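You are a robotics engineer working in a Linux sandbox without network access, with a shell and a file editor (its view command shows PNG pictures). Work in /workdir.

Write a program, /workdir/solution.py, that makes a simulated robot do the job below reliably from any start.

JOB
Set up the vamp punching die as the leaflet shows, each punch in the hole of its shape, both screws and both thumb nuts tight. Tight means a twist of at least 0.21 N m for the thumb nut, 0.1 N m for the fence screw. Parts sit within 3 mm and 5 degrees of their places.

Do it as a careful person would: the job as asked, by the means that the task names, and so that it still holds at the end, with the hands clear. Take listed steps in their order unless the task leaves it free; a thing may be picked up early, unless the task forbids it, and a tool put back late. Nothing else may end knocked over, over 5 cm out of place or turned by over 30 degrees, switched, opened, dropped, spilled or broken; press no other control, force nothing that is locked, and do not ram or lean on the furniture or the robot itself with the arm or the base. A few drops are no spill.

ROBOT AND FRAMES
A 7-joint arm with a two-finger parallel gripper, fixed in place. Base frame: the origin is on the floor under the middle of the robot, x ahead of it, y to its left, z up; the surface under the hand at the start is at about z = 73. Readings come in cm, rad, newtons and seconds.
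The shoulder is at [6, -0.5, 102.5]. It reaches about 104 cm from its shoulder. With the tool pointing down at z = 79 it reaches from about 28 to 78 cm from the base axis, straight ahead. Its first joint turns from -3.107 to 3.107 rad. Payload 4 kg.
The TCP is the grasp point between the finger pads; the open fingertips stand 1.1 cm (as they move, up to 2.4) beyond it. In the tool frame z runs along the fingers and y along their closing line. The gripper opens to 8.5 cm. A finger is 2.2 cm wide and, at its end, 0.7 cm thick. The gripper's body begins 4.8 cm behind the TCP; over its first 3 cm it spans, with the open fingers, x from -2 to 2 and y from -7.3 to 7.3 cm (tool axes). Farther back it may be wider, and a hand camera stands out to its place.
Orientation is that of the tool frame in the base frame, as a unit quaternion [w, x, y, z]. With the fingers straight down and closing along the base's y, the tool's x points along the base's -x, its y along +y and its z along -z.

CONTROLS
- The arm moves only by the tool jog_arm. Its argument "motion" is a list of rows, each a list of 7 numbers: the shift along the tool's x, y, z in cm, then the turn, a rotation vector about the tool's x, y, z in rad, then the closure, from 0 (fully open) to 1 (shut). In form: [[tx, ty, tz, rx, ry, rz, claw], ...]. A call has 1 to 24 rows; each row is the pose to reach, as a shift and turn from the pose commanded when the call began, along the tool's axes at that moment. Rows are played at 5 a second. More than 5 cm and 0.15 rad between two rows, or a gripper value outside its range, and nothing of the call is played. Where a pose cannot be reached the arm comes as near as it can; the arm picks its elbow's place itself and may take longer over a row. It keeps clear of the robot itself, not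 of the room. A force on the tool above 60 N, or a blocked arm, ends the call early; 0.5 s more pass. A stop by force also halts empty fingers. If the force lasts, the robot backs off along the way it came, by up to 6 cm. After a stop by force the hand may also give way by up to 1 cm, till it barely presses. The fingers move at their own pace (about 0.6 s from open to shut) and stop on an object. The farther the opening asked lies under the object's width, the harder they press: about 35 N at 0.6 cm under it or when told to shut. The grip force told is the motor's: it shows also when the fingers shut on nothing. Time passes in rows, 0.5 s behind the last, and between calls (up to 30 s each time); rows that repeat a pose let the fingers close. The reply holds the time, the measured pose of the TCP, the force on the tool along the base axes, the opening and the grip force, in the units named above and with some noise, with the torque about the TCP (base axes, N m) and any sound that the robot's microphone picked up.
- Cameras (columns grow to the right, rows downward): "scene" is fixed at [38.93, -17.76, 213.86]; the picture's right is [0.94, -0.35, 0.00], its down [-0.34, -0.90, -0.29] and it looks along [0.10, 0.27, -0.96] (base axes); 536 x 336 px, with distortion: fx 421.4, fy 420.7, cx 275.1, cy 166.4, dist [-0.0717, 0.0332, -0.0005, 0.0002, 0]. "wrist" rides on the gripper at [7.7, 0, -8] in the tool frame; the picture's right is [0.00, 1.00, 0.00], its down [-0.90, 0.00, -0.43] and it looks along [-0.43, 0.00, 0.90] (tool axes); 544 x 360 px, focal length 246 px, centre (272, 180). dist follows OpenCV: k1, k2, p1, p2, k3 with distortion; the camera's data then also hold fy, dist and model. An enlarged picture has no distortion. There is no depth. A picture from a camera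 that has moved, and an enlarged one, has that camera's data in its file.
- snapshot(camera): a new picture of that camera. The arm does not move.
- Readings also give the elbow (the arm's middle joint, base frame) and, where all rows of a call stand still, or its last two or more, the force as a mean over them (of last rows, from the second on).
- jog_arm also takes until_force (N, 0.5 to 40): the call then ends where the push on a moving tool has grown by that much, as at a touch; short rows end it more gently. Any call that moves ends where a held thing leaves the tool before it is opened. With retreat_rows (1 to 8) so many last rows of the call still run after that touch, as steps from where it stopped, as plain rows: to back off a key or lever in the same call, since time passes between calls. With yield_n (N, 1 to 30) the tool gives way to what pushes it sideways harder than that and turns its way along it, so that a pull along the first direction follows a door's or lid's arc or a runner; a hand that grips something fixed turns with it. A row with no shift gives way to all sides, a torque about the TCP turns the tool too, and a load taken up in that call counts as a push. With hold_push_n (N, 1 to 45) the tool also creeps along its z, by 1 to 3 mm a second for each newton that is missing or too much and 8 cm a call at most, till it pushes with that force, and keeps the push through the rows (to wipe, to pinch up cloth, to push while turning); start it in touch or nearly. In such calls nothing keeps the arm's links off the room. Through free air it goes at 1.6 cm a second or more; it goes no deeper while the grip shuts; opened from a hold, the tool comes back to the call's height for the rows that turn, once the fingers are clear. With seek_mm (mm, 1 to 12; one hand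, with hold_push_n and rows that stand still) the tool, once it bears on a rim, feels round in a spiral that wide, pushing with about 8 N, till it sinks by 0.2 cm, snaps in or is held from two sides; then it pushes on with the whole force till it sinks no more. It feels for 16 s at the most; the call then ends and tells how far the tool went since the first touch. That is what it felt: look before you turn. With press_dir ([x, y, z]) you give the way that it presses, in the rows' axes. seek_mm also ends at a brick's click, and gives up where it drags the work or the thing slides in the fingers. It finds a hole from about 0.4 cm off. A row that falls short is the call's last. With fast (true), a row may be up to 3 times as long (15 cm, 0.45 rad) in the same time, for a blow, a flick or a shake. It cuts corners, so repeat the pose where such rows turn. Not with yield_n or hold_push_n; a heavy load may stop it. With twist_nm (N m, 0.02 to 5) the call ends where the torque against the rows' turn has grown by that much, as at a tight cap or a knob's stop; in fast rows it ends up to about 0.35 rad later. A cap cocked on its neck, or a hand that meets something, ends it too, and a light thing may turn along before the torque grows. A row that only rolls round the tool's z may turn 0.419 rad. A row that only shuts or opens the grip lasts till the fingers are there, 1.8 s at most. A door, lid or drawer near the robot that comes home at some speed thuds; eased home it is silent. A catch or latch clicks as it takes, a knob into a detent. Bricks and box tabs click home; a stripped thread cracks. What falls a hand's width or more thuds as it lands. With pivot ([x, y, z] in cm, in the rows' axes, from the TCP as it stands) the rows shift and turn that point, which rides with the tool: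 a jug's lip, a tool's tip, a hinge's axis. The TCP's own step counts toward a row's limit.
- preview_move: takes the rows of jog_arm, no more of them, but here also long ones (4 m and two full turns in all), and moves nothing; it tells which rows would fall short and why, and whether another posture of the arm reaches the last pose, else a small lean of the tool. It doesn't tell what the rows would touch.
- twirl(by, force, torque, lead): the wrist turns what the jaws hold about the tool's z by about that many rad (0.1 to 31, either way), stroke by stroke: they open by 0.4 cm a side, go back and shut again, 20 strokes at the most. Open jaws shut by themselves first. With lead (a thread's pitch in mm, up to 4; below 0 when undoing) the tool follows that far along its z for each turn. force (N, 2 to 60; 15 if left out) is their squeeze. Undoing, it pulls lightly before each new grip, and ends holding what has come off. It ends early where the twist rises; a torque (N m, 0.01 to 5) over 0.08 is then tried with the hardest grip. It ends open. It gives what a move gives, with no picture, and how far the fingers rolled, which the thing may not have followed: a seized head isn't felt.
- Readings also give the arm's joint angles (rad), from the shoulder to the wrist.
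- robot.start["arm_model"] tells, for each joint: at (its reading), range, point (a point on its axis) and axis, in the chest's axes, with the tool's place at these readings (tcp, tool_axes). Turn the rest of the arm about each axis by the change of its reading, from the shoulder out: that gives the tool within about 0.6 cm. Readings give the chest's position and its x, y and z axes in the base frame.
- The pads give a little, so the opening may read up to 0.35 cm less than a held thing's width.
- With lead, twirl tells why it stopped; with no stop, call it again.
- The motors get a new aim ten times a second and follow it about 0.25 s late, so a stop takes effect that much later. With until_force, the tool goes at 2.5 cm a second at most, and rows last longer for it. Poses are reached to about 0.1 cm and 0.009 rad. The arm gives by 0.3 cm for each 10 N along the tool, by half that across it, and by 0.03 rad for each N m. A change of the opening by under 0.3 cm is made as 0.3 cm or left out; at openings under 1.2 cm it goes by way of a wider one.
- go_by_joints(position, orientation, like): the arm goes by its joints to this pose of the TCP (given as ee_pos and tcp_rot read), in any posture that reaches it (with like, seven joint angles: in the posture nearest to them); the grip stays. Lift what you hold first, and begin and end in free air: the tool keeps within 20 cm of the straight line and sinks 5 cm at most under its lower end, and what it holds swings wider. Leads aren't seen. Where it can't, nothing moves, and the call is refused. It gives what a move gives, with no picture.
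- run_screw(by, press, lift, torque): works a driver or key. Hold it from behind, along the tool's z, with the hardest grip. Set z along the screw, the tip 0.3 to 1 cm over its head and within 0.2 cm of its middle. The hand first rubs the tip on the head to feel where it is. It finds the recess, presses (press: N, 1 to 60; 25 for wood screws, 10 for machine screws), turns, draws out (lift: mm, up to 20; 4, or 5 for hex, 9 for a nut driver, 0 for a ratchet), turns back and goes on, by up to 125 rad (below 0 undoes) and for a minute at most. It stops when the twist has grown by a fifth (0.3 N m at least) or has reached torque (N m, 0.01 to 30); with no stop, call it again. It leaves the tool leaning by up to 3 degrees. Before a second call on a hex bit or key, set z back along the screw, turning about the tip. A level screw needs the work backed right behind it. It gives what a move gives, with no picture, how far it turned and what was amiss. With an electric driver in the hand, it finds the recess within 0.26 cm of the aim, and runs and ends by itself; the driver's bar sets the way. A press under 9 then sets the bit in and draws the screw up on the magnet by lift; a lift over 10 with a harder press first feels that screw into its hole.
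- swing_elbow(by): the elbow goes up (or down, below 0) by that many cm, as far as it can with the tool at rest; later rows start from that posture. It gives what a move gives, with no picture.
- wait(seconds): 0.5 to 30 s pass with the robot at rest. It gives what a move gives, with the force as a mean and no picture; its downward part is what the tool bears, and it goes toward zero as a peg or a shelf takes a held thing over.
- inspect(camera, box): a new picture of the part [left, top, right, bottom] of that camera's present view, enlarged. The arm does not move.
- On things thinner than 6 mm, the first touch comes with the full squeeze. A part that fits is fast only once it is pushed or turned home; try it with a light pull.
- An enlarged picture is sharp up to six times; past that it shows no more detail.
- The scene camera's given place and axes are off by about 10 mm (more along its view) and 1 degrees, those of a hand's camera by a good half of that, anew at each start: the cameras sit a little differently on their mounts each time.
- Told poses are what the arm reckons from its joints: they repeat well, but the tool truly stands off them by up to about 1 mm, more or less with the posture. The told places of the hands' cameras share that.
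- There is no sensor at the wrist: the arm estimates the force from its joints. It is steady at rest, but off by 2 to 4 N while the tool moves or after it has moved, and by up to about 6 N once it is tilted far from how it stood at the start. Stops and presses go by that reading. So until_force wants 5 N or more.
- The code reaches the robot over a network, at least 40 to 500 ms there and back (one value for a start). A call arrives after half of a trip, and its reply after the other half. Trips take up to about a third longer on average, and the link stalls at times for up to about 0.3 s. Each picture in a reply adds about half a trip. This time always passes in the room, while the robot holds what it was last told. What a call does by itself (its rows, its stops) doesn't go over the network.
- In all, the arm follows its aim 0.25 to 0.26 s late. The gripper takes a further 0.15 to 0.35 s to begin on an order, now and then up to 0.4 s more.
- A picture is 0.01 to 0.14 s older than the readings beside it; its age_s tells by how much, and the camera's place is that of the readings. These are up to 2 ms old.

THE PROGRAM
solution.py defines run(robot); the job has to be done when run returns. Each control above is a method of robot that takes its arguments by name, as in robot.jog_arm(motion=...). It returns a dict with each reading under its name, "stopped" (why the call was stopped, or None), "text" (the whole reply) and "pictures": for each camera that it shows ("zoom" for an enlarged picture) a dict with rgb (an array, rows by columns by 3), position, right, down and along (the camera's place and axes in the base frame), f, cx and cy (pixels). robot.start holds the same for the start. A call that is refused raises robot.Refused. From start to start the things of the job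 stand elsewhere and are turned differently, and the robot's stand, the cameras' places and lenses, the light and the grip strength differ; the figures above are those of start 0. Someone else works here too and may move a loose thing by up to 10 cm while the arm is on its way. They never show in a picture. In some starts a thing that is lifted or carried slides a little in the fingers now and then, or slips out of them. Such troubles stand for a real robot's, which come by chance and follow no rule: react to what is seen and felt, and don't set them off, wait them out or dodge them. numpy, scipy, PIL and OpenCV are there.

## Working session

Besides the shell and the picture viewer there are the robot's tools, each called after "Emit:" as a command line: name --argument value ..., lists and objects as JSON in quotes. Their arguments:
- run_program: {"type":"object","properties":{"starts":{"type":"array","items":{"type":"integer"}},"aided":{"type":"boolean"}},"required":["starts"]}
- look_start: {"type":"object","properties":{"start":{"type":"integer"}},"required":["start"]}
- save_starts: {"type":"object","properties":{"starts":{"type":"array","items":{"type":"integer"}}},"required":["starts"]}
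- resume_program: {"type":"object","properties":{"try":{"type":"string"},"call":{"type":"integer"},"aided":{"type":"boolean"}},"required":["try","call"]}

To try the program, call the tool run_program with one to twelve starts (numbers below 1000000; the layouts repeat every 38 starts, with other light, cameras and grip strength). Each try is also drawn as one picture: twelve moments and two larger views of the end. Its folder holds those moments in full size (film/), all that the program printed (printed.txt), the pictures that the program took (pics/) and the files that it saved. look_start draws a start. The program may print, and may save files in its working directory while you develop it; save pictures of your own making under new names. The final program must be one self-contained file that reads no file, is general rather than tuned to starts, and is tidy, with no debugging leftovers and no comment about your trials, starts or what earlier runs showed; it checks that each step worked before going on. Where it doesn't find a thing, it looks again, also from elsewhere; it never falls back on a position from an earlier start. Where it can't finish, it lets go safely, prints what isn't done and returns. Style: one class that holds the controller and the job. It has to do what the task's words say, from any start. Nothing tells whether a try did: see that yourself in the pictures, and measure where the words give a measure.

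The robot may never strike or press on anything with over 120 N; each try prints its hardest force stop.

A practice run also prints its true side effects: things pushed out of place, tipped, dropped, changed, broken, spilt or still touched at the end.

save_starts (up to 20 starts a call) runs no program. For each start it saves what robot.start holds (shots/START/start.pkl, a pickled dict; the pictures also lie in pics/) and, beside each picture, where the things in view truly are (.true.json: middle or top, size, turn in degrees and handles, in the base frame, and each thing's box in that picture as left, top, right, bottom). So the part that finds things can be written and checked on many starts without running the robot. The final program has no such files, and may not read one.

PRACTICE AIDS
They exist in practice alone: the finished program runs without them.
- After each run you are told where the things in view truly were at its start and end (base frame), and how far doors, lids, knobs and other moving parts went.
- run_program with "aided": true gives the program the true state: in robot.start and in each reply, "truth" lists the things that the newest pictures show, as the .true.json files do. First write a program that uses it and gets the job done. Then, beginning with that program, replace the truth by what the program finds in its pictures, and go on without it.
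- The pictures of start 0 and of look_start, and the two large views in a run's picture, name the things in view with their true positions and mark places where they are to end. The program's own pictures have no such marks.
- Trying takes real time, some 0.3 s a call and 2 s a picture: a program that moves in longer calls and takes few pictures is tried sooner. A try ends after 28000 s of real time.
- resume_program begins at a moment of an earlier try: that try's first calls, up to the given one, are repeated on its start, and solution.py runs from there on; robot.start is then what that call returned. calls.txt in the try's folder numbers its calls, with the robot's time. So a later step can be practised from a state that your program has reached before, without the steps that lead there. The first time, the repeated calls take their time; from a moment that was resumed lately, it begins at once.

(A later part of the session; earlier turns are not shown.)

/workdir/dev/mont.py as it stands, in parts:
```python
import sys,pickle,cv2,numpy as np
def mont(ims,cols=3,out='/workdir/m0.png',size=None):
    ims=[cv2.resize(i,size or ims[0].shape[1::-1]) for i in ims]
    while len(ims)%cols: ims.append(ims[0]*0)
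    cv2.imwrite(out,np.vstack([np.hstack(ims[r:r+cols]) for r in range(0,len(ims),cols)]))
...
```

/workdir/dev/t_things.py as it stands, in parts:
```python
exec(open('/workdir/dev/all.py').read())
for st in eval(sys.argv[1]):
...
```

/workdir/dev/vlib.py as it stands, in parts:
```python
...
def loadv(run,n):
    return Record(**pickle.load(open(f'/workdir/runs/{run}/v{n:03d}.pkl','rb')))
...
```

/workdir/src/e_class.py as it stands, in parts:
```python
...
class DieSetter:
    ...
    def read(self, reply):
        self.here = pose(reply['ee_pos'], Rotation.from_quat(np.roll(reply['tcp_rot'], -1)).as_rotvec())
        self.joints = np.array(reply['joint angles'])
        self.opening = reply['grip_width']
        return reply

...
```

```bash
cd /workdir; cat src/e_class.py
```

```text
# ---------------------------------------------------------------- the job

class Setback(Exception):
    """A step did not work out."""


class DieSetter:
    """Finds the die and its parts with the hand's camera and puts them together."""

    def __init__(self, robot):
        self.robot = robot
        self.read(robot.start)
        self.goal = self.here
        self.claw = 1 - min(self.opening / FULL_OPENING, 1)
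        self.lens = robot.start['pictures']['wrist']
        self.told_mount = inv(self.here) @ self.told_eye(self.lens)
        self.correction = np.eye(4)
        self.frame = self.room = self.held = None
        self.things = []
        self.surveys = 0

    # ------------------------------------------------------------ moving

    def read(self, reply):
        self.here = pose(reply['ee_pos'], Rotation.from_quat(np.roll(reply['tcp_rot'], -1)).as_rotvec())
        self.joints = np.array(reply['joint angles'])
        self.opening = reply['grip_width']
        return reply

    def play(self, poses, **guards):
        """Takes the tool through the poses. Returns why it stopped early, or None."""
        while poses:
            back, rows = inv(self.goal), []
            for place in poses[:24]:
                step = back @ place
                if rows and norm(turn_of(step)) > 1.5:
                    break
                rows.append([*step[:3, 3], *turn_of(step), self.claw])
            reply = self.read(self.robot.jog_arm(motion=rows, **guards))
            if reply['stopped'] or 'out of reach' in reply['text']:
                self.goal = self.here
                return reply['stopped'] or 'a pose is out of reach'
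            self.goal, poses = poses[len(rows) - 1], poses[len(rows):]
        return None

    def move(self, poses):
        """Goes through free air and comes to rest."""
        stopped = self.play(poses + poses[-1:] * 2)
        if stopped:
            raise Setback(stopped)
        self.goal = between(self.goal, self.here, 0.5)

    def set_opening(self, opening):
        self.claw = float(np.clip(1 - opening / FULL_OPENING, 0, 1))
        self.read(self.robot.jog_arm(motion=[[0] * 6 + [self.claw]]))

    def lack(self, tool):
        """How much higher than this pose the hand and what it holds have to be for free travel."""
        if self.room is None:
            return 0
        points = np.concatenate(hand_points(1, 6))
        if self.held:
            points = np.r_[points, carry(inv(self.held.grip.pose), self.held.thing.sort.body.points)]
        return sunk(self.room.near, carry(tool, points)) + 1.2

    def travel(self, target):
        """Goes to the target, or as low over it as is safe, on a way that clears everything."""
        start, target = (raised(end, self.lack(end)) for end in (self.goal, target))
        ends = start, target
        for _ in range(20):
            way = swing(*ends, self.joints)
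            lacking = max(map(self.lack, way))
            if lacking < 0.3:
                break
            level = min(end[2, 3] for end in ends) + lacking + 0.5
            ends = [raised(end, level - end[2, 3]) for end in ends]
        up = line(self.goal, ends[0]) + [ends[0]] if ends[0] is not self.goal else []
        down = [ends[1]] + line(ends[1], target) if ends[1] is not target else []
        self.move(up + way + down)
        if abs(self.joints[2]) > 0.6:
            self.read(self.robot.swing_elbow(by=30))

    def take_posture(self, target):
        """Goes to a pose in free air with the elbow straight up."""
        try:
            self.read(self.robot.go_by_joints(
                position=target[:3, 3].tolist(), like=joints_for(target).tolist(),
                orientation=np.roll(Rotation.from_matrix(target[:3, :3]).as_quat(), 1).tolist()))
            self.goal = self.here
        except self.robot.Refused:
            pass
        self.travel(target)

    @staticmethod
    def backed_off(tool, distance):
        """The pose moved as nearly upward as the fingers can slide along what is between them."""
        return nudged(tool, unit(Z - tool[2, 1] * tool[:3, 1]) * distance)

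    def lower(self, tool, slowly, force):
        """Brings the tool down to this pose, the last cm slowly, or till it meets the force. Returns the way left."""
        above, near = self.backed_off(tool, max(slowly, 2.5)), self.backed_off(tool, slowly)
        if self.goal[2, 3] > above[2, 3] + 0.3:
            way = line(self.goal, above, 2) + line(above, near, 1)
        else:
            way = []
        self.play(way + line((way or [self.goal])[-1], tool, 0.24) + [tool] * 2, until_force=force)
        return self.here[2, 3] - tool[2, 3]

    def withdraw(self):
        self.move(line(self.goal, self.backed_off(self.goal, 2.5), 0.9))

    # ------------------------------------------------------------ looking

    @staticmethod
    def told_eye(picture):
        return np.r_[np.c_[picture['right'], picture['down'], picture['along'], picture['position']], [[0, 0, 0, 1]]]

    @property
    def mount(self):
        return self.told_mount @ self.correction

    @property
    def heading(self):
        """The direction of the die's y axis."""
        return np.arctan2(self.frame[1, 1], self.frame[0, 1])

    def photo(self, points, margin):
        """A picture of the hand's camera that is enlarged to these points and a margin (cm) round them."""
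        lens = self.lens
        size = np.array(lens['rgb'].shape[1::-1])
        seen = carry(inv(self.here @ self.mount), points)
        pixels = project(Record(f=lens['f'], centre=(lens['cx'], lens['cy'])), seen)
        span = np.ptp(pixels, axis=0) + 2 * margin * lens['f'] / seen[:, 2].mean()
        half = size / 2 * np.clip((span / size).max(), 1 / 6, 0.99)
        middle = np.clip((pixels.min(0) + pixels.max(0)) / 2, half, size - half)
        picture = self.robot.inspect(camera='wrist', box=np.r_[middle - half, middle + half].tolist())['pictures']['zoom']
        told = self.told_eye(picture)
        return Record(rgb=picture['rgb'], f=picture['f'], centre=np.array([picture['cx'], picture['cy']]) - 0.5,
                      told=told, eye=told @ self.correction, opening=self.opening,
                      blockers=[(fingers(self.opening), inv(self.mount))])

    def viewpoint(self, point, yaw, distance, lean=(0, 0, 0)):
        """A pose from which the camera sees the point above the fingers, looking down but for the lean."""
        sight = carry(self.mount, unit(np.array([0, -0.24, 1])) * distance)
        outward = np.cross(carry(pose(turn=Z * bearing(point)), X), Z)
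        options = []
        for extra in deg(np.arange(-40, 51, 5)):
            tool = pose(point, outward * extra) @ pose(turn=lean) @ hand(yaw, deg(12)) @ pose(-sight)
            options.append((-abs(extra) - 2 * strain(tool) - 0.1 * max(0, self.lack(tool)), tool))
        return best_of(options)[1]

    def finger_views(self):
        views = []
        for opening in (7, 1.2):
            self.set_opening(opening)
            views.append(changed(self.photo(carry(self.here @ PAD_FRAME, pads(self.opening).points), 1.1), blockers=[]))
        return views

    def calibrate(self, finger_views, die_views=()):
        """Finds where the camera really sits on the hand, together with the die's place if that is in view."""
        start, frame = self.correction, self.frame

        def corrected(figures):
            return start @ pose(figures[:3], figures[3:6])

        def moved(figures):
            return nudged(frame, figures[6:9], Z * figures[9])

        sightings = [(view, pads(view.opening), lambda figures: inv(self.told_mount @ corrected(figures)) @ PAD_FRAME)
                     for view in finger_views]
        sightings += [(view, BASE.body, lambda figures, view=view: inv(view.told @ corrected(figures)) @ moved(figures))
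                      for view in die_views]
        figures, (support, _) = align(sightings, [0.3] * 3 + [0.01] * 3 + [1, 1, 1, 0.05],
                                      (0.2, 0.2, 0.15, 0.1, 0.1, 0.05, 0.05))
        self.correction = corrected(figures)
        if die_views:
            self.frame = moved(figures)
        return support.min()

    def find_die(self):
        """Finds the die's base and calibrates the camera on it and on the finger pads."""
        first = bearing(self.here[:3, 3])
        for offset in deg([0, -30, 30, -15, 15, -55]):
            middle = carry(pose(SHOULDER * (1, 1, 0), Z * (first + offset)), [53, 0, 73.5])
            self.take_posture(self.viewpoint(middle, first + offset, 46))
            finger_views = self.finger_views()
            shifts = grid_of(0.16, 1.6, 1.6, 2.6) @ finger_views[0].eye[:3, :3].T
            score = sum(slide([view], pads(view.opening), [view.eye @ inv(self.mount) @ PAD_FRAME], [shifts], 0.1)
                        for view in finger_views)
            self.correction = self.correction @ pose(-shifts[score.argmax()] @ finger_views[0].eye[:3, :3])
            self.calibrate(finger_views)
            area = pose(middle, Z * (first + offset)) @ pose((-24, -42, 0))
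            views = [self.photo(carry(area, [(4, side, 0), (44, side + 44, 0)]), 0) for side in (0, 40)]
            self.frame = best_of(refine(views, BASE.body, place, (1, 1, 1, 0, 0, 0.05), (0.8, 0.6, 0.4, 0.3, 0.2))
                                 for place in outline_matches(plan_edges(views, area @ pose(Z * 2), (48, 84), 0.4), BASE))[1]
            views = []
            for yaw, lean in ((-80, 0), (0, -18), (80, 0), (20, 28)):
                self.travel(self.viewpoint(carry(self.frame, Z * 3), self.heading + deg(yaw), 28, self.frame[:3, 0] * deg(lean)))
                views.append(self.photo(carry(self.frame, BASE.body.points), 1.5))
                self.frame = nudged(self.frame, best_shift(views, BASE.body, self.frame, grid_of(0.2, 1.4, 1.4, 1.4), 0.15))
                self.frame = refine(views, BASE.body, self.frame, (1, 1, 1, 0, 0, 0.05), (0.4, 0.3, 0.2))[1]
            quality = self.calibrate(finger_views, views)
            self.note('calib', quality, self.correction[:3, 3], turn_of(self.correction), self.frame[:3, 3], turn_of(self.frame))
            if quality > 0.3:
                self.things = [Record(sort=BASE, place=self.frame, seated=True, trusted=True)]
                self.chart()
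                return
        raise Setback('the die is not to be found')

    def bodies(self, but=None):
        return [(thing.sort.body, thing.place) for thing in self.things if thing.trusted and thing is not but]

    def chart(self, but=None):
        """Maps the heights of all that is known."""
        bodies = [(thing.sort.bulk, thing.place) for thing in self.things if thing is not but]
        self.room = surroundings(relief(self.frame[:3, 3], [(BOARD, self.frame), (LEAFLET, self.frame)] + bodies))

    def footing(self, but=None):
        """The map of what a loose part may rest on."""
        return widened(relief(self.frame[:3, 3], [(BOARD, self.frame)] + self.bodies(but)), -0.1)

    def survey_views(self):
        """Pictures of the whole board from three sides; each survey takes them from other places."""
        columns = (-28, 0, 28) if self.surveys % 3 < 2 else (-42, -14, 14, 42)
        way = (-1) ** self.surveys
        self.surveys += 1
        views = []
        for column, (forward, sideways), row in product(columns, ((14, -19), (-15, 0), (14, 19)), (7, -15.5)):
            tile = self.frame @ pose((column, row, 1))
            lean = tile[:3, :3] @ deg([way * forward + 0.6 * (row + 5), sideways - 0.4 * column, 0])
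            self.travel(self.viewpoint(tile[:3, 3], self.heading, 37, lean))
            views.append(self.photo(carry(tile, np.c_[diamond(1) * (24, 17.5), np.zeros(4)]), 0.4))
        return views

    def find_things(self, views):
        """Finds anew all that is not yet in its seat."""
        self.things = [thing for thing in self.things if thing.seated]
        area, extent = self.frame @ pose((-54, -27, 0)), (108, 48)
        edges = plan_edges(views, area @ pose(Z), extent, 0.3)
        for sort in FLAT_SORTS + SMALL_SORTS:
            count = sort.count - sum(thing.sort is sort for thing in self.things)
            if not count:
                continue
            seen = amid(views, self.bodies() + [(FLOOR, self.frame)] * (sort is SCREW))
            fits = find_small(seen, sort, count, area, extent, self.footing()) if sort.colour else [find_flat(seen, edges, sort)]
            self.note('found', sort.name, np.array([support for support, _ in fits]))
            for support, place in fits[:count + 2]:
                middle = carry(place, sort.body.middle)
                if support > 0.65 * sort.sure and all(norm(carry(thing.place, thing.sort.body.middle) - middle) > 0.9
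                                                      for thing in self.things):
                    self.things.append(Record(sort=sort, place=place, seated=False, trusted=count > 0 and support > sort.sure))
                    count -= 1
        self.chart()

    def examine(self, thing):
        """Looks closely at a thing from two sides and corrects its place. Forgets it if it is not there."""
        sort = thing.sort
        self.chart()
        middle = carry(thing.place, sort.body.middle)
        outward = carry(pose(turn=Z * bearing(middle)), X)
        views = []
        for lean in sorted((-22, 22), key=lambda lean: lean * np.cross(outward, self.here[:3, 3] - middle)[2]):
            self.travel(self.viewpoint(middle, bearing(middle), 20 if sort.colour else 25, outward * deg(lean)))
            views.append(self.photo(carry(thing.place, sort.body.points), 1.6))
        views, ground = amid(views, self.bodies(thing)), self.footing(thing)
        shift = best_shift(views, sort.body, thing.place, grid_of(0.12, 0.6, 0.6, 0.6), 0.08)
        fits = [refine(views, sort.body, place, (0.2, 0.2, 0.2, 0.1, 0.1, 0.1), (0.2, 0.12, 0.08, 0.08))
                for place in (thing.place, nudged(thing.place, shift))]
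        if sort.colour and (best_of(fits)[0] < sort.sure + 0.1 or abs(thing.place[2, 2]) < 0.98):
            fits += find_small(views, sort, 1, pose((*middle[:2] - 4, self.frame[2, 3])), (8, 8), ground)[:1]
        support, place = best_of(fits)
        self.note('examine', sort.name, np.array([fit[0] for fit in fits]), self.where(place), 'was', self.where(thing.place))
        if support < sort.sure:
            self.forget(thing)
            raise Setback(f'the {sort.name} is not where it was')
        thing.place, thing.trusted = settled(sort, place, ground), True

    def forget(self, thing):
        """Gives up a place at which a thing is not; if it surely was there, all loose things have to be found anew."""
        self.things = [other for other in self.things if other is not thing]
        if thing.trusted:
            for other in self.things:
                other.outdated = not other.seated

    # ------------------------------------------------------------ handling

    def pick(self, thing, grip):
        """Takes a thing up, after a last look from right above."""
        sort = thing.sort
        tool = tool_for(grip, sort, thing.place, self.room)
        self.claw = 1 - max(grip.opening, 4) / FULL_OPENING
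        self.travel(raised(tool, 4.5))
        views = amid([self.photo(carry(thing.place, sort.body.points), 1.2)], self.bodies(thing))
        support, place = refine(views, sort.body, thing.place, (0.1, 0.1, 0, 0, 0, 0.03), (0.15, 0.1, 0.08))
        self.note('last look', round(support, 2), (place - thing.place)[:3, 3], 'tool', self.where(tool), self.joints)
        if support < 0.6 * sort.sure:
            raise Setback(f'the {sort.name} has moved')
        tool = place @ inv(thing.place) @ tool
        self.set_opening(grip.opening)
        short = self.lower(tool, 0.8, 7)
        if short > 0.35:
            raise Setback(f'the fingers meet something over the {sort.name}')
        if self.goal is not tool:
            self.move([nudged(self.goal, Z * 0.12)])
        self.set_opening(0)
        self.held = Record(thing=thing, grip=grip, origin=thing.place)
        self.note('gripped', round(short, 2), self.opening, round(grip.width, 2))
        if abs(self.opening - grip.width + 0.05) > 0.35:
            self.release()
            raise Setback(f'the fingers did not close on the {sort.name}')
        self.withdraw()

    def check_hold(self):
        """Looks how the part sits in the fingers now. Returns how far its points have moved there."""
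        grip, sort = self.held.grip, self.held.thing.sort
        if self.opening < grip.width - 0.4:
            raise Setback(f'the {sort.name} has slipped out')
        expected = inv(grip.pose)
        views = [changed(self.photo(carry(self.here @ expected, sort.body.points), 1), eye=self.mount)]
        support, place = refine(views, sort.body, expected, (0.1, 0.03, 0.05, 0.01, 0.05, 0.01), (0.15, 0.1, 0.08))
        moved = norm(carry(place, sort.body.points) - carry(expected, sort.body.points), axis=1).max()
        self.note('in hand', round(support, 2), round(moved, 2), (place - expected)[:3, 3], turn_of(place @ inv(expected)), self.opening)
        self.held.grip = changed(grip, pose=inv(place))
        return moved

    def put(self, place, seating):
        """Brings the held part to the place, feeling for the way in if that is its seat."""
        sort = self.held.thing.sort
        planned = tool_for(self.held.grip, sort, place, self.room)
        place = planned @ inv(self.held.grip.pose)
        self.travel(raised(planned, 3))
        self.check_hold()
        tool = place @ self.held.grip.pose
        way_in = sunk(self.room.roomy, carry(place, sort.body.points))
        short = self.lower(tool, way_in + 0.6, 12 if seating else 6)
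        self.note('put', round(short, 2), self.where(tool), self.joints)
        if seating and short > 0.4 + 0.3 * (sort is NUT):
            self.play([self.goal] * 3, hold_push_n=10, seek_mm=5, press_dir=(-self.goal[2, :3]).tolist())
            self.goal = self.here
            short = self.here[2, 3] - tool[2, 3]
            self.note('sought', round(short, 2), (self.here - tool)[:3, 3])
            if short > 0.4 + 0.3 * (sort is NUT):
                raise Setback(f'the {sort.name} does not go into its seat')
        self.held.thing.place = nudged(place, -Z * sort.drop * seating)

    def release(self):
        self.set_opening(self.held.grip.opening)
        self.held = None
        self.withdraw()

    def set_aside(self):
        """Puts what the hand holds down on a free spot."""
        thing, grip = self.held.thing, self.held.grip
        self.withdraw()
        places = sorted(resting_places(thing.sort, self.room.wide, self.frame[2, 3]), key=lambda option: option[0])
        for _, place in places + [(0, self.held.origin)]:
            if tool_for(grip, thing.sort, place, self.room) is not None:
                self.put(place, False)
                break
        self.release()

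    def recover(self):
        """Frees the hand after a setback."""
        if self.held and self.opening > 0.3:
            self.set_aside()
        elif self.held:
            self.forget(self.held.thing)
            self.held = None
        self.travel(self.goal)

    def candidate(self, sort, seat):
        """The loose thing of this sort to go on with; the board is surveyed if none is known."""
        for surveyed in (False, True):
            loose = [thing for thing in self.things if thing.sort is sort and not thing.seated]
            if loose and not any(getattr(thing, 'outdated', False) for thing in loose):
                return min(loose, key=lambda thing: (not thing.trusted, norm((thing.place - seat)[:3, 3])))
            if not surveyed:
                self.find_things(self.survey_views())
        raise Setback(f'no {sort.name} is to be found')

    def advance(self, thing, seat):
        """Takes a thing to its seat, or else to where it can be gripped better."""
        sort = thing.sort
        self.chart(but=thing)
        over_seat = nudged(seat, Z * sort.drop)
        for gap in (0.35, 0.17):
            grip, place = choose_grip(sort, thing.place, over_seat, self.room, self.frame[2, 3], gap)
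            if grip:
                break
        else:
            raise Setback(f'the {sort.name} cannot be gripped')
        self.note('plan', sort.name, grip.costs, grip.width, gap, 'seat' if place is over_seat else self.where(place))
        self.pick(thing, grip)
        self.put(place, place is over_seat)
        self.release()

    def install(self, sort, seat):
        """Goes on till a part of this sort is seen to be in the seat."""
        trouble = f'the {sort.name} does not stay in its seat'
        for _ in range(12):
            try:
                thing = self.candidate(sort, seat)
                self.examine(thing)
                gap, angle = likeness(sort, thing.place, seat)
                if gap < 0.25 and angle < deg(8 if sort.colour else 1.5):
                    thing.place, thing.seated = seat, True
                    return thing
                self.advance(thing, seat)
            except Setback as setback:
                trouble = str(setback)
                self.note('SETBACK', trouble)
                self.recover()
        raise Setback(trouble)

    def tighten(self, thing):
        """Turns a screw or nut down with the fingers till it takes its torque."""
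        sort, thread = thing.sort, thing.sort.thread
        self.chart(but=thing)
        width = np.ptp(sort.outline[:, 0])
        point = carry(thing.place, Z * (sort.grip[0] + 0.1 + tip_reach(width)))
        tool = pose(point) @ hand(bearing(point))
        self.claw = 1 - (width + 0.8) / FULL_OPENING
        self.travel(raised(tool, 3))
        self.lower(tool, 0.8, 7)
        for _ in range(8):
            reply = self.read(self.robot.twirl(by=31, force=15, lead=thread.lead, torque=thread.torque))
            self.note('twirl', reply['stopped'], reply['fingers rolled'], (self.here - tool)[:3, 3])
            if 'torque asked' in (reply['stopped'] or ''):
                break
        self.goal, self.claw = self.here, 1 - self.opening / FULL_OPENING
        self.withdraw()
        thing.place = nudged(thing.place, -Z * thread.length)
        self.examine(thing)

    def work(self):
        self.find_die()
        for sort, seat in LEAFLET_STEPS:
            self.install(sort, self.frame @ seat)
            seated = [thing for thing in self.things if thing.sort is sort and thing.seated]
            if sort.thread and len(seated) == sort.count:
                for thing in seated:
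                    self.tighten(thing)
```

```bash
cd /workdir; cat runs/020_start0/log.txt | sed 's/   v[0-9]*\(   v[0-9]*\)*\(   v[0-9]*\)/\2/' | cut -c1-200 | sed -n '17,130p'
```

```text
[53 t76 r133 c39] ['screw[-11.17 -16.45 0.28 t84 h9.2]', 'screw?[-8.73 -10.63 0.67 t87 h67.8]', 'screw?[1.77 12.11 0.75 t60 h82.1]']
[53 t76 r133 c39] STATE s1 call 53
   v27[57 t112 r163 c40] examine fence [0.586 0.586] [11.21 -10.90 0.11 t5 h168.2] was [11.15 -10.99 0.05 t0 h168.1]
[57 t112 r164 c41] plan fence [1.204] 1.7999999999999998 0.35 seat
   v28[59 t116 r170 c41] last look 0.65 [-0.01  -0.027 -0.   ] tool [11.17 -11.15 2.84 t5 h-11.8] [ 0.489  0.73   0.415  1.674 -0.469  0.752 -0.829]
[62 t122 r178 c41] gripped -0.02 1.85 1.8
   v29[65 t126 r187 c41] in hand 0.59 0.12 [-0.002 -0.019  0.024] [-0.002  0.015  0.001] 1.85
[66 t128 r193 c41] put 0.17 [0.04 -3.72 4.36 t1 h0.1] [ 0.717  0.859  0.398  1.494 -0.412  0.873 -0.958]
   v31[72 t138 r207 c41] examine fence [0.557 0.556] [0.02 -3.76 1.71 t5 h-179.9] was [0.00 -3.70 1.60 t0 h180.0]
[72 t138 r208 c42] plan fence [1.233] 1.7999999999999998 0.35 seat
   v32[74 t142 r214 c42] last look 0.7 [ 0.01   0.015 -0.   ] tool [0.02 -3.52 4.42 t5 h0.1] [ 0.71   0.845  0.38   1.342 -0.288  1.098 -1.075]
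[77 t148 r222 c42] gripped 0.0 1.85 1.8
   v33[80 t152 r229 c42] in hand 0.62 0.13 [0.055 0.012 0.038] [0.002 0.012 0.003] 1.85
[81 t154 r236 c42] put 0.14 [-0.02 -3.68 4.37 t1 h0.2] [ 0.686  0.853  0.333  1.485 -0.339  0.866 -1.018]
   v35[87 t164 r253 c42] examine fence [0.632 0.63 ] [-0.02 -3.70 1.66 t1 h-179.8] was [0.00 -3.70 1.60 t0 h180.0]
[87 t164 r253 c42] STATE 1 call 87
   v37[91 t169 r263 c45] examine screw [0.291 0.327 0.337] [-11.05 -16.46 0.26 t81 h11.9] was [-11.17 -16.45 0.28 t84 h9.2]
[91 t169 r269 c51] plan screw [0.554] 1.1 0.35 [33.61 -16.53 0.29 t82 h37.7]
   v38[93 t181 r279 c51] last look 0.33 [-0.026 -0.015  0.   ] tool [-9.46 -16.12 2.69 t2 h12.1] [ 0.913  0.571  0.351  2.007 -0.278  0.593 -0.96 ]
[96 t187 r286 c51] gripped -0.06 1.03 1.1
   v39[99 t193 r298 c51] in hand 0.18 0.04 [-0.035 -0.016  0.   ] [0.    0.005 0.001] 1.03
[100 t196 r303 c51] put 0.02 [34.66 -17.90 2.68 t0 h-52.2] [ 0.124  1.077  0.588  1.122 -0.571  1.094 -1.232]
   v41[107 t206 r318 c53] examine screw [0.314 0.314 0.297] [33.67 -16.55 0.29 t83 h127.8] was [33.61 -16.53 0.29 t82 h127.7]
[107 t206 r321 c56] plan screw [1.613] 1.1 0.35 seat
   v42[110 t219 r333 c56] last look 0.23 [0.051 0.018 0.   ] tool [35.70 -19.30 2.27 t60 h126.4] [-0.707  1.405 -0.483  0.714 -0.48   1.508  2.073]
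[113 t225 r341 c56] gripped -0.01 1.08 1.1
   v43[117 t232 r354 c57] in hand 0.18 0.02 [ 0.006 -0.021  0.003] [ 0.001 -0.    -0.   ] 1.08
[118 t237 r362 c57] put -0.1 [-3.43 -2.65 5.58 t22 h45.0] [ 0.529  1.073  0.152  0.986 -0.293  1.463 -0.346]
   v45[124 t246 r373 c57] examine screw [0.355 0.355] [-4.52 -3.67 1.36 t1 h-135.0] was [-4.50 -3.70 1.43 t0 h-135.0]
[124 t246 r373 c57] STATE 2 call 124
   v47[128 t251 r383 c60] examine screw [0.149 0.262 0.283] [-9.17 -12.28 0.31 t85 h77.1] was [-8.73 -10.63 0.67 t87 h67.8]
[128 t251 r383 c60] SETBACK the screw is not where it was
   v49[133 t263 r399 c64] examine screw [0.058 0.125 0.37 ] [2.96 13.93 1.45 t88 h89.8] was [1.77 12.11 0.75 t60 h82.1]
[133 t263 r405 c69] SETBACK the screw cannot be gripped
   v51[138 t279 r427 c73] examine screw [0.178 0.212 0.229] [3.36 15.68 2.16 t89 h-85.8] was [2.96 13.93 1.47 t88 h89.8]
[138 t279 r427 c73] SETBACK the screw is not where it was
   v69[175 t327 r480 c77] found guide plate [0.686]
[175 t327 r482 c78] found rack [0.746]
[175 t327 r483 c79] found strike plate [0.634]
[175 t327 r484 c80] found pad [0.679]
[175 t327 r484 c80] found screw block [0.686]
[175 t327 r486 c82] found screwdriver [0.402]
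[175 t327 r488 c84] found spring [0.614 0.594]
[175 t327 r489 c86] found large punch [0.526]
[175 t327 r494 c91] found slot punch [0.518 0.484]
[175 t327 r498 c95] found diamond punch [0.475 0.464]
[175 t327 r500 c97] found round punch [0.531 0.446]
[175 t327 r502 c99] found bush [0.639 0.479]
[175 t327 r505 c103] found thumb nut [0.573 0.527 0.28 ]
[175 t327 r511 c109] found screw [0.353 0.256 0.234 0.215 0.195 0.183 0.179 0.176 0.171 0.171]
[175 t327 r511 c109] ['screw[-4.50 -3.70 1.43 t0 h0.0]', 'thumb?[-28.97 -17.30 1.52 t88 h-100.3]', 'screw[-9.12 -12.30 0.28 t82 h80.2]', 'screw?[27.24 10.76 3.77 t39 h-97.3]', 'screw?[19.23 12.47 3.78
[175 t327 r511 c109] STATE s2 call 175
   v71[180 t365 r547 c111] examine screw [0.298 0.303 0.293] [-9.11 -12.26 0.18 t82 h79.8] was [-9.12 -12.30 0.28 t82 h80.2]
[180 t365 r554 c118] plan screw [0.312] 1.1 0.35 [33.61 -16.53 0.29 t82 h37.7]
   v72[182 t376 r563 c118] last look 0.27 [ 0.013 -0.055  0.   ] tool [-8.70 -10.37 2.69 t0 h77.8] [ 0.606  0.649 -0.054  1.794  0.061  0.689 -0.12 ]
[185 t382 r570 c118] gripped 0.01 1.03 1.1
   v73[189 t389 r585 c118] in hand 0.19 0.04 [-0.022 -0.01   0.01 ] [0.    0.013 0.   ] 1.03
[190 t392 r591 c118] put 0.04 [34.82 -18.10 2.67 t0 h-52.3] [ 0.063  1.054  0.466  1.121 -0.466  1.061 -1.283]
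   v75[197 t403 r607 c120] examine screw [0.317 0.317 0.296] [33.69 -16.51 0.27 t81 h127.7] was [33.61 -16.53 0.29 t82 h127.7]
[197 t403 r610 c123] plan screw [1.606] 1.1 0.35 seat
   v76[201 t417 r625 c123] last look 0.24 [0.026 0.068 0.   ] tool [35.64 -19.26 2.31 t59 h125.3] [-0.614  1.326 -0.145  0.787 -0.78   1.536  2.189]
[204 t423 r632 c123] gripped -0.01 1.03 1.1
   v77[207 t430 r648 c124] in hand 0.23 0.02 [-0.018 -0.014  0.   ] [ 0.001 -0.003 -0.   ] 1.03
[208 t434 r655 c124] put -0.02 [3.44 -2.62 5.57 t22 h135.0] [0.784 1.026 0.37  1.131 0.016 1.225 1.018]
   v79[215 t445 r668 c124] examine screw [0.301 0.304] [4.49 -3.67 1.38 t1 h-44.8] was [4.50 -3.70 1.43 t0 h-45.0]
[215 t445 r668 c124] STATE 3 call 215
   v81[219 t451 r675 c124] examine pad [0.686 0.686] [-27.69 7.95 0.07 t0 h11.8] was [-27.73 7.94 0.12 t0 h11.8]
[219 t451 r676 c126] plan pad [1.916] 4.6 0.35 seat
   v82[222 t457 r681 c126] last look 0.68 [-0.036 -0.012  0.   ] tool [-27.68 7.95 2.47 t0 h11.8] [ 1.101  1.04   0.321  0.949 -0.295  1.196 -1.4  ]
[225 t463 r692 c126] gripped -0.02 4.55 4.6
   v83[228 t467 r701 c126] in hand 0.66 0.08 [ 0.058  0.001 -0.026] [-0.     0.004  0.001] 4.55
[229 t472 r710 c126] put 0.04 [-0.05 1.50 4.04 t0 h0.1] [ 0.696  0.948  0.342  1.281 -0.342  0.969 -1.079]
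   v85[235 t482 r723 c126] examine pad [0.743 0.742] [-0.03 1.49 1.68 t0 h179.8] was [0.00 1.50 1.60 t0 h180.0]
[235 t482 r723 c126] STATE 4 call 235
   v87[239 t488 r730 c126] examine spring [0.613 0.613] [9.41 10.50 2.44 t0 h-138.7] was [9.38 10.50 2.43 t1 h-138.8]
[239 t488 r740 c136] plan spring [0.177] 2.4 0.35 seat
   v88[241 t501 r752 c136] last look 0.61 [ 0.017 -0.03  -0.   ] tool [9.36 10.41 2.91 t8 h63.8] [ 0.464  1.072  0.087  0.846 -0.077  1.096 -0.065]
[244 t506 r760 c136] gripped -0.04 2.0 2.4
   v89[248 t514 r773 c136] in hand 0.11 0.04 [-0.036  0.001  0.004] [ 0.    -0.004  0.   ] 2.0
[250 t522 r795 c136] put -0.02 [-8.33 1.50 4.62 t8 h-180.0] [ 0.393  0.958 -0.401  1.299  0.243  0.958  1.576]
   v91[257 t533 r809 c137] examine spring [0.477 0.477] [-8.43 1.51 1.62 t0 h-2.0] was [-8.40 1.50 1.60 t0 h0.0]
[257 t533 r809 c137] STATE 5 call 257
   v93[261 t540 r816 c137] examine spring [0.493 0.494] [20.53 -3.43 0.04 t0 h45.1] was [20.46 -3.39 -0.01 t0 h43.9]
[261 t540 r832 c154] plan spring [0.12] 2.4 0.35 seat
   v94[263 t559 r846 c154] last look 0.58 [-0.016  0.032  0.   ] tool [20.61 -3.34 2.78 t0 h45.1] [ 0.264  0.986  0.187  1.042 -0.175  1.122 -0.082]
[266 t564 r852 c154] gripped 0.05 1.91 2.4
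[268 t567 r859 c154] SETBACK the fingers did not close on the spring
   v96[273 t575 r868 c154] examine spring [0.543 0.544] [20.45 -3.36 0.04 t0 h43.9] was [20.53 -3.43 0.00 t0 h45.1]
[273 t575 r881 c166] plan spring [0.12] 2.4 0.35 seat
   v97[275 t589 r897 c167] last look 0.64 [-0.01  -0.002 -0.   ] tool [20.50 -3.24 2.78 t0 h66.4] [ 0.223  0.988  0.086  1.03  -0.079  1.127  0.232]
[278 t595 r906 c167] gripped 0.06 2.0 2.4
   v98[281 t600 r916 c167] in hand 0.09 0.03 [0.008 0.001 0.011] [ 0.   -0.01  0.  ] 2.0
[283 t608 r942 c167] put -0.03 [8.51 1.50 4.49 t1 h0.0] [ 0.555  0.998  0.346  1.148 -0.323  1.044 -0.979]
   v100[289 t618 r957 c167] examine spring [0.519 0.519] [8.39 1.47 4.01 t0 h-1.0] was [8.40 1.50 4.00 t0 h-0.0]
[289 t618 r957 c167] STATE 6 call 289
   v102[293 t624 r965 c167] examine guide plate [0.815 0.815] [-25.01 -0.46 0.03 t0 h-0.0] was [-25.05 -0.46 0.01 t0 h-0.0]
[293 t624 r966 c168] plan guide plate [1.005] 5.600000000000002 0.35 seat
   v103[296 t630 r973 c168] last look 0.79 [-0.019 -0.023 -0.   ] tool [-25.01 -0.46 2.15 t0 h-0.0] [ 1.166  0.857  0.38   1.398 -0.353  0.958 -1.489]
[299 t636 r985 c168] gripped -0.05 5.61 5.6
   v104[302 t640 r1000 c168] in hand 0.71 0.07 [-0.032  0.003 -0.008] [ 0.002  0.005 -0.002] 5.61
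[304 t647 r1024 c169] put 0.0 [0.04 1.51 6.15 t0 h-0.1] [ 0.709  0.925  0.374  1.262 -0.351  1.019 -1.072]
   v106[310 t656 r1037 c169] examine guide plate [0.781 0.781] [0.04 1.54 4.05 t0 h0.1] was [0.00 1.50 4.00 t0 h0.0]
[310 t656 r1037 c169] STATE 7 call 310
   v108[314 t662 r1048 c173] examine diamond punch [0.345 0.343 0.349] [11.73 -18.83 0.02 t1 h97.3] was [11.64 -18.78 -0.00 t0 h95.5]
[314 t662 r1048 c173] SETBACK the diamond punch is not where it was
   v132[364 t730 r1126 c177] found rack [0.773]
[364 t730 r1127 c179] found strike plate [0.618]
[364 t730 r1128 c179] found screw block [0.706]
[364 t730 r1130 c181] found screwdriver [0.367]
[364 t730 r1131 c183] found large punch [0.543]
[364 t730 r1137 c189] found slot punch [0.532 0.508]
[364 t730 r1140 c193] found diamond punch [0.455 0.452]
[364 t730 r1143 c196] found round punch [0.506 0.494]
[364 t730 r1145 c199] found bush [0.63 0.51]
```

```bash
cd /workdir; cat runs/020_start14/log.txt | sed 's/   v[0-9]*\(   v[0-9]*\)*\(   v[0-9]*\)/\2/' | cut -c1-200 | sed -n '16,50p'; ls runs/020_start3 | head -20; ls runs/020_start3/pics | head
```

```text
[53 t96 r158 c41] found screw [0.339 0.299 0.298 0.273 0.247 0.191 0.15  0.066]
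[53 t96 r158 c41] ['screw[21.76 18.09 -0.73 t59 h80.1]', 'screw[27.11 15.29 1.32 t79 h79.4]', 'screw?[28.45 17.69 -0.39 t88 h177.7]', 'screw?[3.10 11.74 0.30 t84 h-32.0]']
[53 t96 r158 c41] STATE s1 call 53
   v27[58 t135 r197 c42] examine fence [0.617 0.617] [4.47 -12.09 0.01 t0 h18.6] was [4.43 -12.08 0.04 t0 h18.8]
[58 t135 r198 c43] plan fence [1.042] 1.7999999999999998 0.35 seat
   v28[60 t140 r202 c43] last look 0.68 [-0.006  0.066  0.   ] tool [4.47 -12.09 2.74 t0 h18.6] [ 0.607  0.695  0.387  1.728 -0.344  0.784 -0.518]
[63 t146 r211 c43] gripped 0.03 1.79 1.8
   v29[66 t150 r220 c43] in hand 0.62 0.04 [-0.005 -0.007 -0.023] [-0.001 -0.002 -0.001] 1.79
[67 t154 r227 c43] put -0.03 [-0.00 -3.71 4.31 t0 h-0.1] [ 0.756  0.862  0.449  1.504 -0.442  0.873 -0.941]
   v31[73 t164 r243 c43] examine fence [0.539 0.547] [0.08 -3.78 1.61 t0 h179.6] was [-0.00 -3.70 1.60 t0 h180.0]
[73 t164 r243 c43] STATE 1 call 73
   v33[77 t172 r255 c46] examine screw [0.127 0.139 0.289] [23.94 17.79 -0.42 t87 h87.3] was [21.76 18.09 -0.73 t59 h80.1]
[77 t172 r255 c46] SETBACK the screw is not where it was
   v51[115 t235 r329 c49] found guide plate [0.621]
[115 t235 r331 c51] found rack [0.725]
[115 t235 r331 c52] found strike plate [0.575]
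[115 t235 r332 c52] found pad [0.608]
[115 t235 r332 c52] found screw block [0.637]
[115 t235 r334 c54] found screwdriver [0.354]
[115 t235 r336 c57] found spring [0.603 0.579]
[115 t235 r338 c59] found large punch [0.498]
[115 t235 r342 c63] found slot punch [0.532 0.451]
[115 t235 r346 c67] found diamond punch [0.427 0.41 ]
[115 t235 r348 c69] found round punch [0.516 0.438 0.209 0.186]
[115 t235 r350 c71] found bush [0.635 0.624]
[115 t235 r352 c74] found thumb nut [0.546 0.511 0.262]
[115 t235 r355 c77] found screw [0.397 0.38  0.364 0.15 ]
[115 t235 r355 c77] ['thumb?[-28.87 -17.35 1.50 t89 h-106.6]', 'screw[11.92 18.97 -0.73 t76 h78.1]', 'screw[14.48 20.35 0.32 t71 h83.9]', 'screw?[16.40 20.16 0.32 t71 h83.9]']
[115 t235 r355 c77] STATE s2 call 115
   v53[119 t271 r392 c80] examine screw [0.22  0.304 0.305] [12.84 19.21 -0.66 t79 h76.1] was [11.92 18.97 -0.73 t76 h78.1]
[119 t271 r398 c85] SETBACK the screw cannot be gripped
   v55[124 t289 r414 c87] examine screw [0.313 0.351 0.334] [12.33 19.39 -1.04 t79 h76.2] was [12.84 19.21 -0.65 t79 h76.1]
[124 t289 r419 c91] SETBACK the screw cannot be gripped
   v57[129 t304 r435 c94] examine screw [0.267 0.298 0.333] [12.99 20.98 0.14 t80 h83.8] was [12.33 19.39 -1.04 t79 h76.2]
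[129 t304 r440 c99] SETBACK the screw cannot be gripped
calls.log
calls.txt
film
film.png
log.txt
pics
printed.txt
solution.py
state_1.pkl
state_s1.pkl
v000.pkl
v001.pkl
v002.pkl
v003.pkl
v004.pkl
v005.pkl
v006.pkl
v007.pkl
v008.pkl
v009.pkl
000_scene.json
000_scene.png
000_wrist.json
000_wrist.png
005_zoom.json
005_zoom.png
008_zoom.json
008_zoom.png
009_zoom.json
009_zoom.png
```

```bash
cd /workdir; cat runs/020_start0/log.txt | sed 's/   v[0-9]*\(   v[0-9]*\)*\(   v[0-9]*\)/\2/' | grep -v found | cut -c1-160 | sed -n '100,130p'; grep -a -c '' runs/020_start0/log.txt; grep -a "examine diam" runs/020_start0/log.txt | cut -c1-200
```

```text
[410 t843 r1311 c239] SETBACK the diamond punch is not where it was
[447 t893 r1389 c261] ['screw[-4.50 -3.70 1.43 t0 h0.0]', 'screw[4.50 -3.70 1.43 t0 h0.0]']
[447 t893 r1389 c261] STATE s5 call 447
   v174[452 t920 r1414 c266] examine diamond punch [0.332 0.332 0.35 ] [11.69 -18.83 0.04 t1 h97.0] was [11.63 -18.82 0.00 t0 h94.7]
[452 t920 r1414 c266] SETBACK the diamond punch is not where it was
[501 t983 r1523 c300] ['screw[-4.50 -3.70 1.43 t0 h0.0]', 'screw[4.50 -3.70 1.43 t0 h0.0]']
[501 t983 r1523 c300] STATE s6 call 501
   v200[505 t1019 r1563 c304] examine diamond punch [0.336 0.336 0.347] [11.72 -18.82 0.02 t0 h97.3] was [11.62 -18.80 0.03 t0 h95.3]
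[505 t1019 r1563 c304] SETBACK the diamond punch is not where it was
[542 t1069 r1647 c333] ['screw[-4.50 -3.70 1.43 t0 h0.0]', 'screw[4.50 -3.70 1.43 t0 h0.0]']
[542 t1069 r1647 c333] STATE s7 call 542
   v220[547 t1103 r1686 c338] examine diamond punch [0.338 0.338 0.346] [11.72 -18.82 0.02 t0 h97.0] was [11.64 -18.82 -0.01 t0 h94.8]
[547 t1103 r1686 c338] SETBACK the diamond punch is not where it was
[585 t1154 r1767 c365] ['screw[-4.50 -3.70 1.43 t0 h0.0]', 'screw[4.50 -3.70 1.43 t0 h0.0]']
[585 t1154 r1767 c365] STATE s8 call 585
   v240[589 t1184 r1794 c370] examine diamond punch [0.327 0.327 0.336] [11.70 -18.83 0.03 t0 h97.4] was [11.64 -18.80 0.02 t0 h94.4]
[589 t1184 r1794 c370] SETBACK the diamond punch is not where it was
[639 t1250 r1901 c407] ['screw[-4.50 -3.70 1.43 t0 h0.0]', 'screw[4.50 -3.70 1.43 t0 h0.0]']
[639 t1250 r1901 c407] STATE s9 call 639
   v266[643 t1286 r1936 c409] examine diamond punch [0.344 0.344 0.334] [11.69 -18.82 0.02 t1 h96.0] was [11.67 -18.80 0.03 t0 h95.6]
[643 t1286 r1936 c409] SETBACK the diamond punch is not where it was
[680 t1333 r2020 c443] ['screw[-4.50 -3.70 1.43 t0 h0.0]', 'screw[4.50 -3.70 1.43 t0 h0.0]']
[680 t1333 r2020 c443] STATE s10 call 680
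   v286[685 t1370 r2064 c449] examine diamond punch [0.338 0.331 0.339] [11.72 -18.84 0.02 t0 h97.5] was [11.63 -18.80 -0.01 t0 h95.9]
[685 t1370 r2064 c449] SETBACK the diamond punch is not where it was
[722 t1422 r2152 c482] ['screw[-4.50 -3.70 1.43 t0 h0.0]', 'screw[4.50 -3.70 1.43 t0 h0.0]']
[722 t1422 r2152 c482] STATE s11 call 722
   v306[727 t1458 r2190 c487] examine diamond punch [0.345 0.345 0.346] [11.69 -18.81 0.04 t0 h97.5] was [11.65 -18.82 0.01 t0 h94.5]
[727 t1458 r2190 c487] SETBACK the diamond punch is not where it was
[777 t1524 r2298 c523] ['screw[-4.50 -3.70 1.43 t0 h0.0]', 'screw[4.50 -3.70 1.43 t0 h0.0]']
[777 t1524 r2298 c523] STATE s12 call 777
288
   v107   v108[314 t662 r1048 c173] examine diamond punch [0.345 0.343 0.349] [11.73 -18.83 0.02 t1 h97.3] was [11.64 -18.78 -0.00 t0 h95.5]
   v133   v134[368 t762 r1188 c208] examine diamond punch [0.344 0.344 0.347] [11.73 -18.84 0.03 t0 h97.0] was [11.66 -18.81 0.03 t0 h95.6]
   v153   v154[410 t843 r1311 c239] examine diamond punch [0.363 0.363 0.362] [11.69 -18.83 -0.00 t0 h96.7] was [11.64 -18.79 -0.00 t0 h96.1]
   v173   v174[452 t920 r1414 c266] examine diamond punch [0.332 0.332 0.35 ] [11.69 -18.83 0.04 t1 h97.0] was [11.63 -18.82 0.00 t0 h94.7]
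   v199   v200[505 t1019 r1563 c304] examine diamond punch [0.336 0.336 0.347] [11.72 -18.82 0.02 t0 h97.3] was [11.62 -18.80 0.03 t0 h95.3]
   v219   v220[547 t1103 r1686 c338] examine diamond punch [0.338 0.338 0.346] [11.72 -18.82 0.02 t0 h97.0] was [11.64 -18.82 -0.01 t0 h94.8]
   v239   v240[589 t1184 r1794 c370] examine diamond punch [0.327 0.327 0.336] [11.70 -18.83 0.03 t0 h97.4] was [11.64 -18.80 0.02 t0 h94.4]
   v265   v266[643 t1286 r1936 c409] examine diamond punch [0.344 0.344 0.334] [11.69 -18.82 0.02 t1 h96.0] was [11.67 -18.80 0.03 t0 h95.6]
   v285   v286[685 t1370 r2064 c449] examine diamond punch [0.338 0.331 0.339] [11.72 -18.84 0.02 t0 h97.5] was [11.63 -18.80 -0.01 t0 h95.9]
   v305   v306[727 t1458 r2190 c487] examine diamond punch [0.345 0.345 0.346] [11.69 -18.81 0.04 t0 h97.5] was [11.65 -18.82 0.01 t0 h94.5]
   v331   v332[781 t1560 r2340 c527] examine diamond punch [0.359 0.359 0.356] [11.67 -18.83 0.06 t1 h95.7] was [11.62 -18.80 0.04 t1 h95.0]
   v351   v352[823 t1644 r2451 c563] examine diamond punch [0.352 0.352 0.357] [11.71 -18.81 -0.02 t0 h98.0] was [11.64 -18.82 -0.01 t0 h94.0]
```

```bash
cd /workdir; export OPENBLAS_NUM_THREADS=1; cat > /tmp/a.py <<'E'
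exec(open('/workdir/dev/all.py').read())
ims=[]
for run,ns in (('020_start0',(36,37,38,39,43,44,45,89,107,108)),('020_start3',(34,35))):
    for n in ns:
        im=np.ascontiguousarray(loadv(run,n).rgb[:,:,::-1]); cv2.putText(im,str(n),(5,25),0,0.9,(255,0,255),2); ims.append(im)
print(ims[0].shape)
mont(ims,4,'/workdir/m0.png',(480,318))
E
python3 /tmp/a.py; cat dev/mont.py dev/all.py
```

```text
(360, 544, 3)
import sys,pickle,cv2,numpy as np
def mont(ims,cols=3,out='/workdir/m0.png',size=None):
    ims=[cv2.resize(i,size or ims[0].shape[1::-1]) for i in ims]
    while len(ims)%cols: ims.append(ims[0]*0)
    cv2.imwrite(out,np.vstack([np.hstack(ims[r:r+cols]) for r in range(0,len(ims),cols)]))
if __name__=='__main__':
    L=pickle.load(open(sys.argv[1],'rb'))
    idx=eval(sys.argv[2]); ims=[]
    for i in idx:
        im=np.ascontiguousarray(L[i]['rgb'][:,:,::-1]); cv2.putText(im,str(i),(5,20),0,0.7,(255,0,255),2); ims.append(im)
    mont(ims,3,sys.argv[3] if len(sys.argv)>3 else '/workdir/m0.png')
import glob
for f in sorted(glob.glob('/workdir/src/[a-y]_*.py'))+['/workdir/dev/vlib.py']: exec(compile(open(f).read(),f,'exec'))
```

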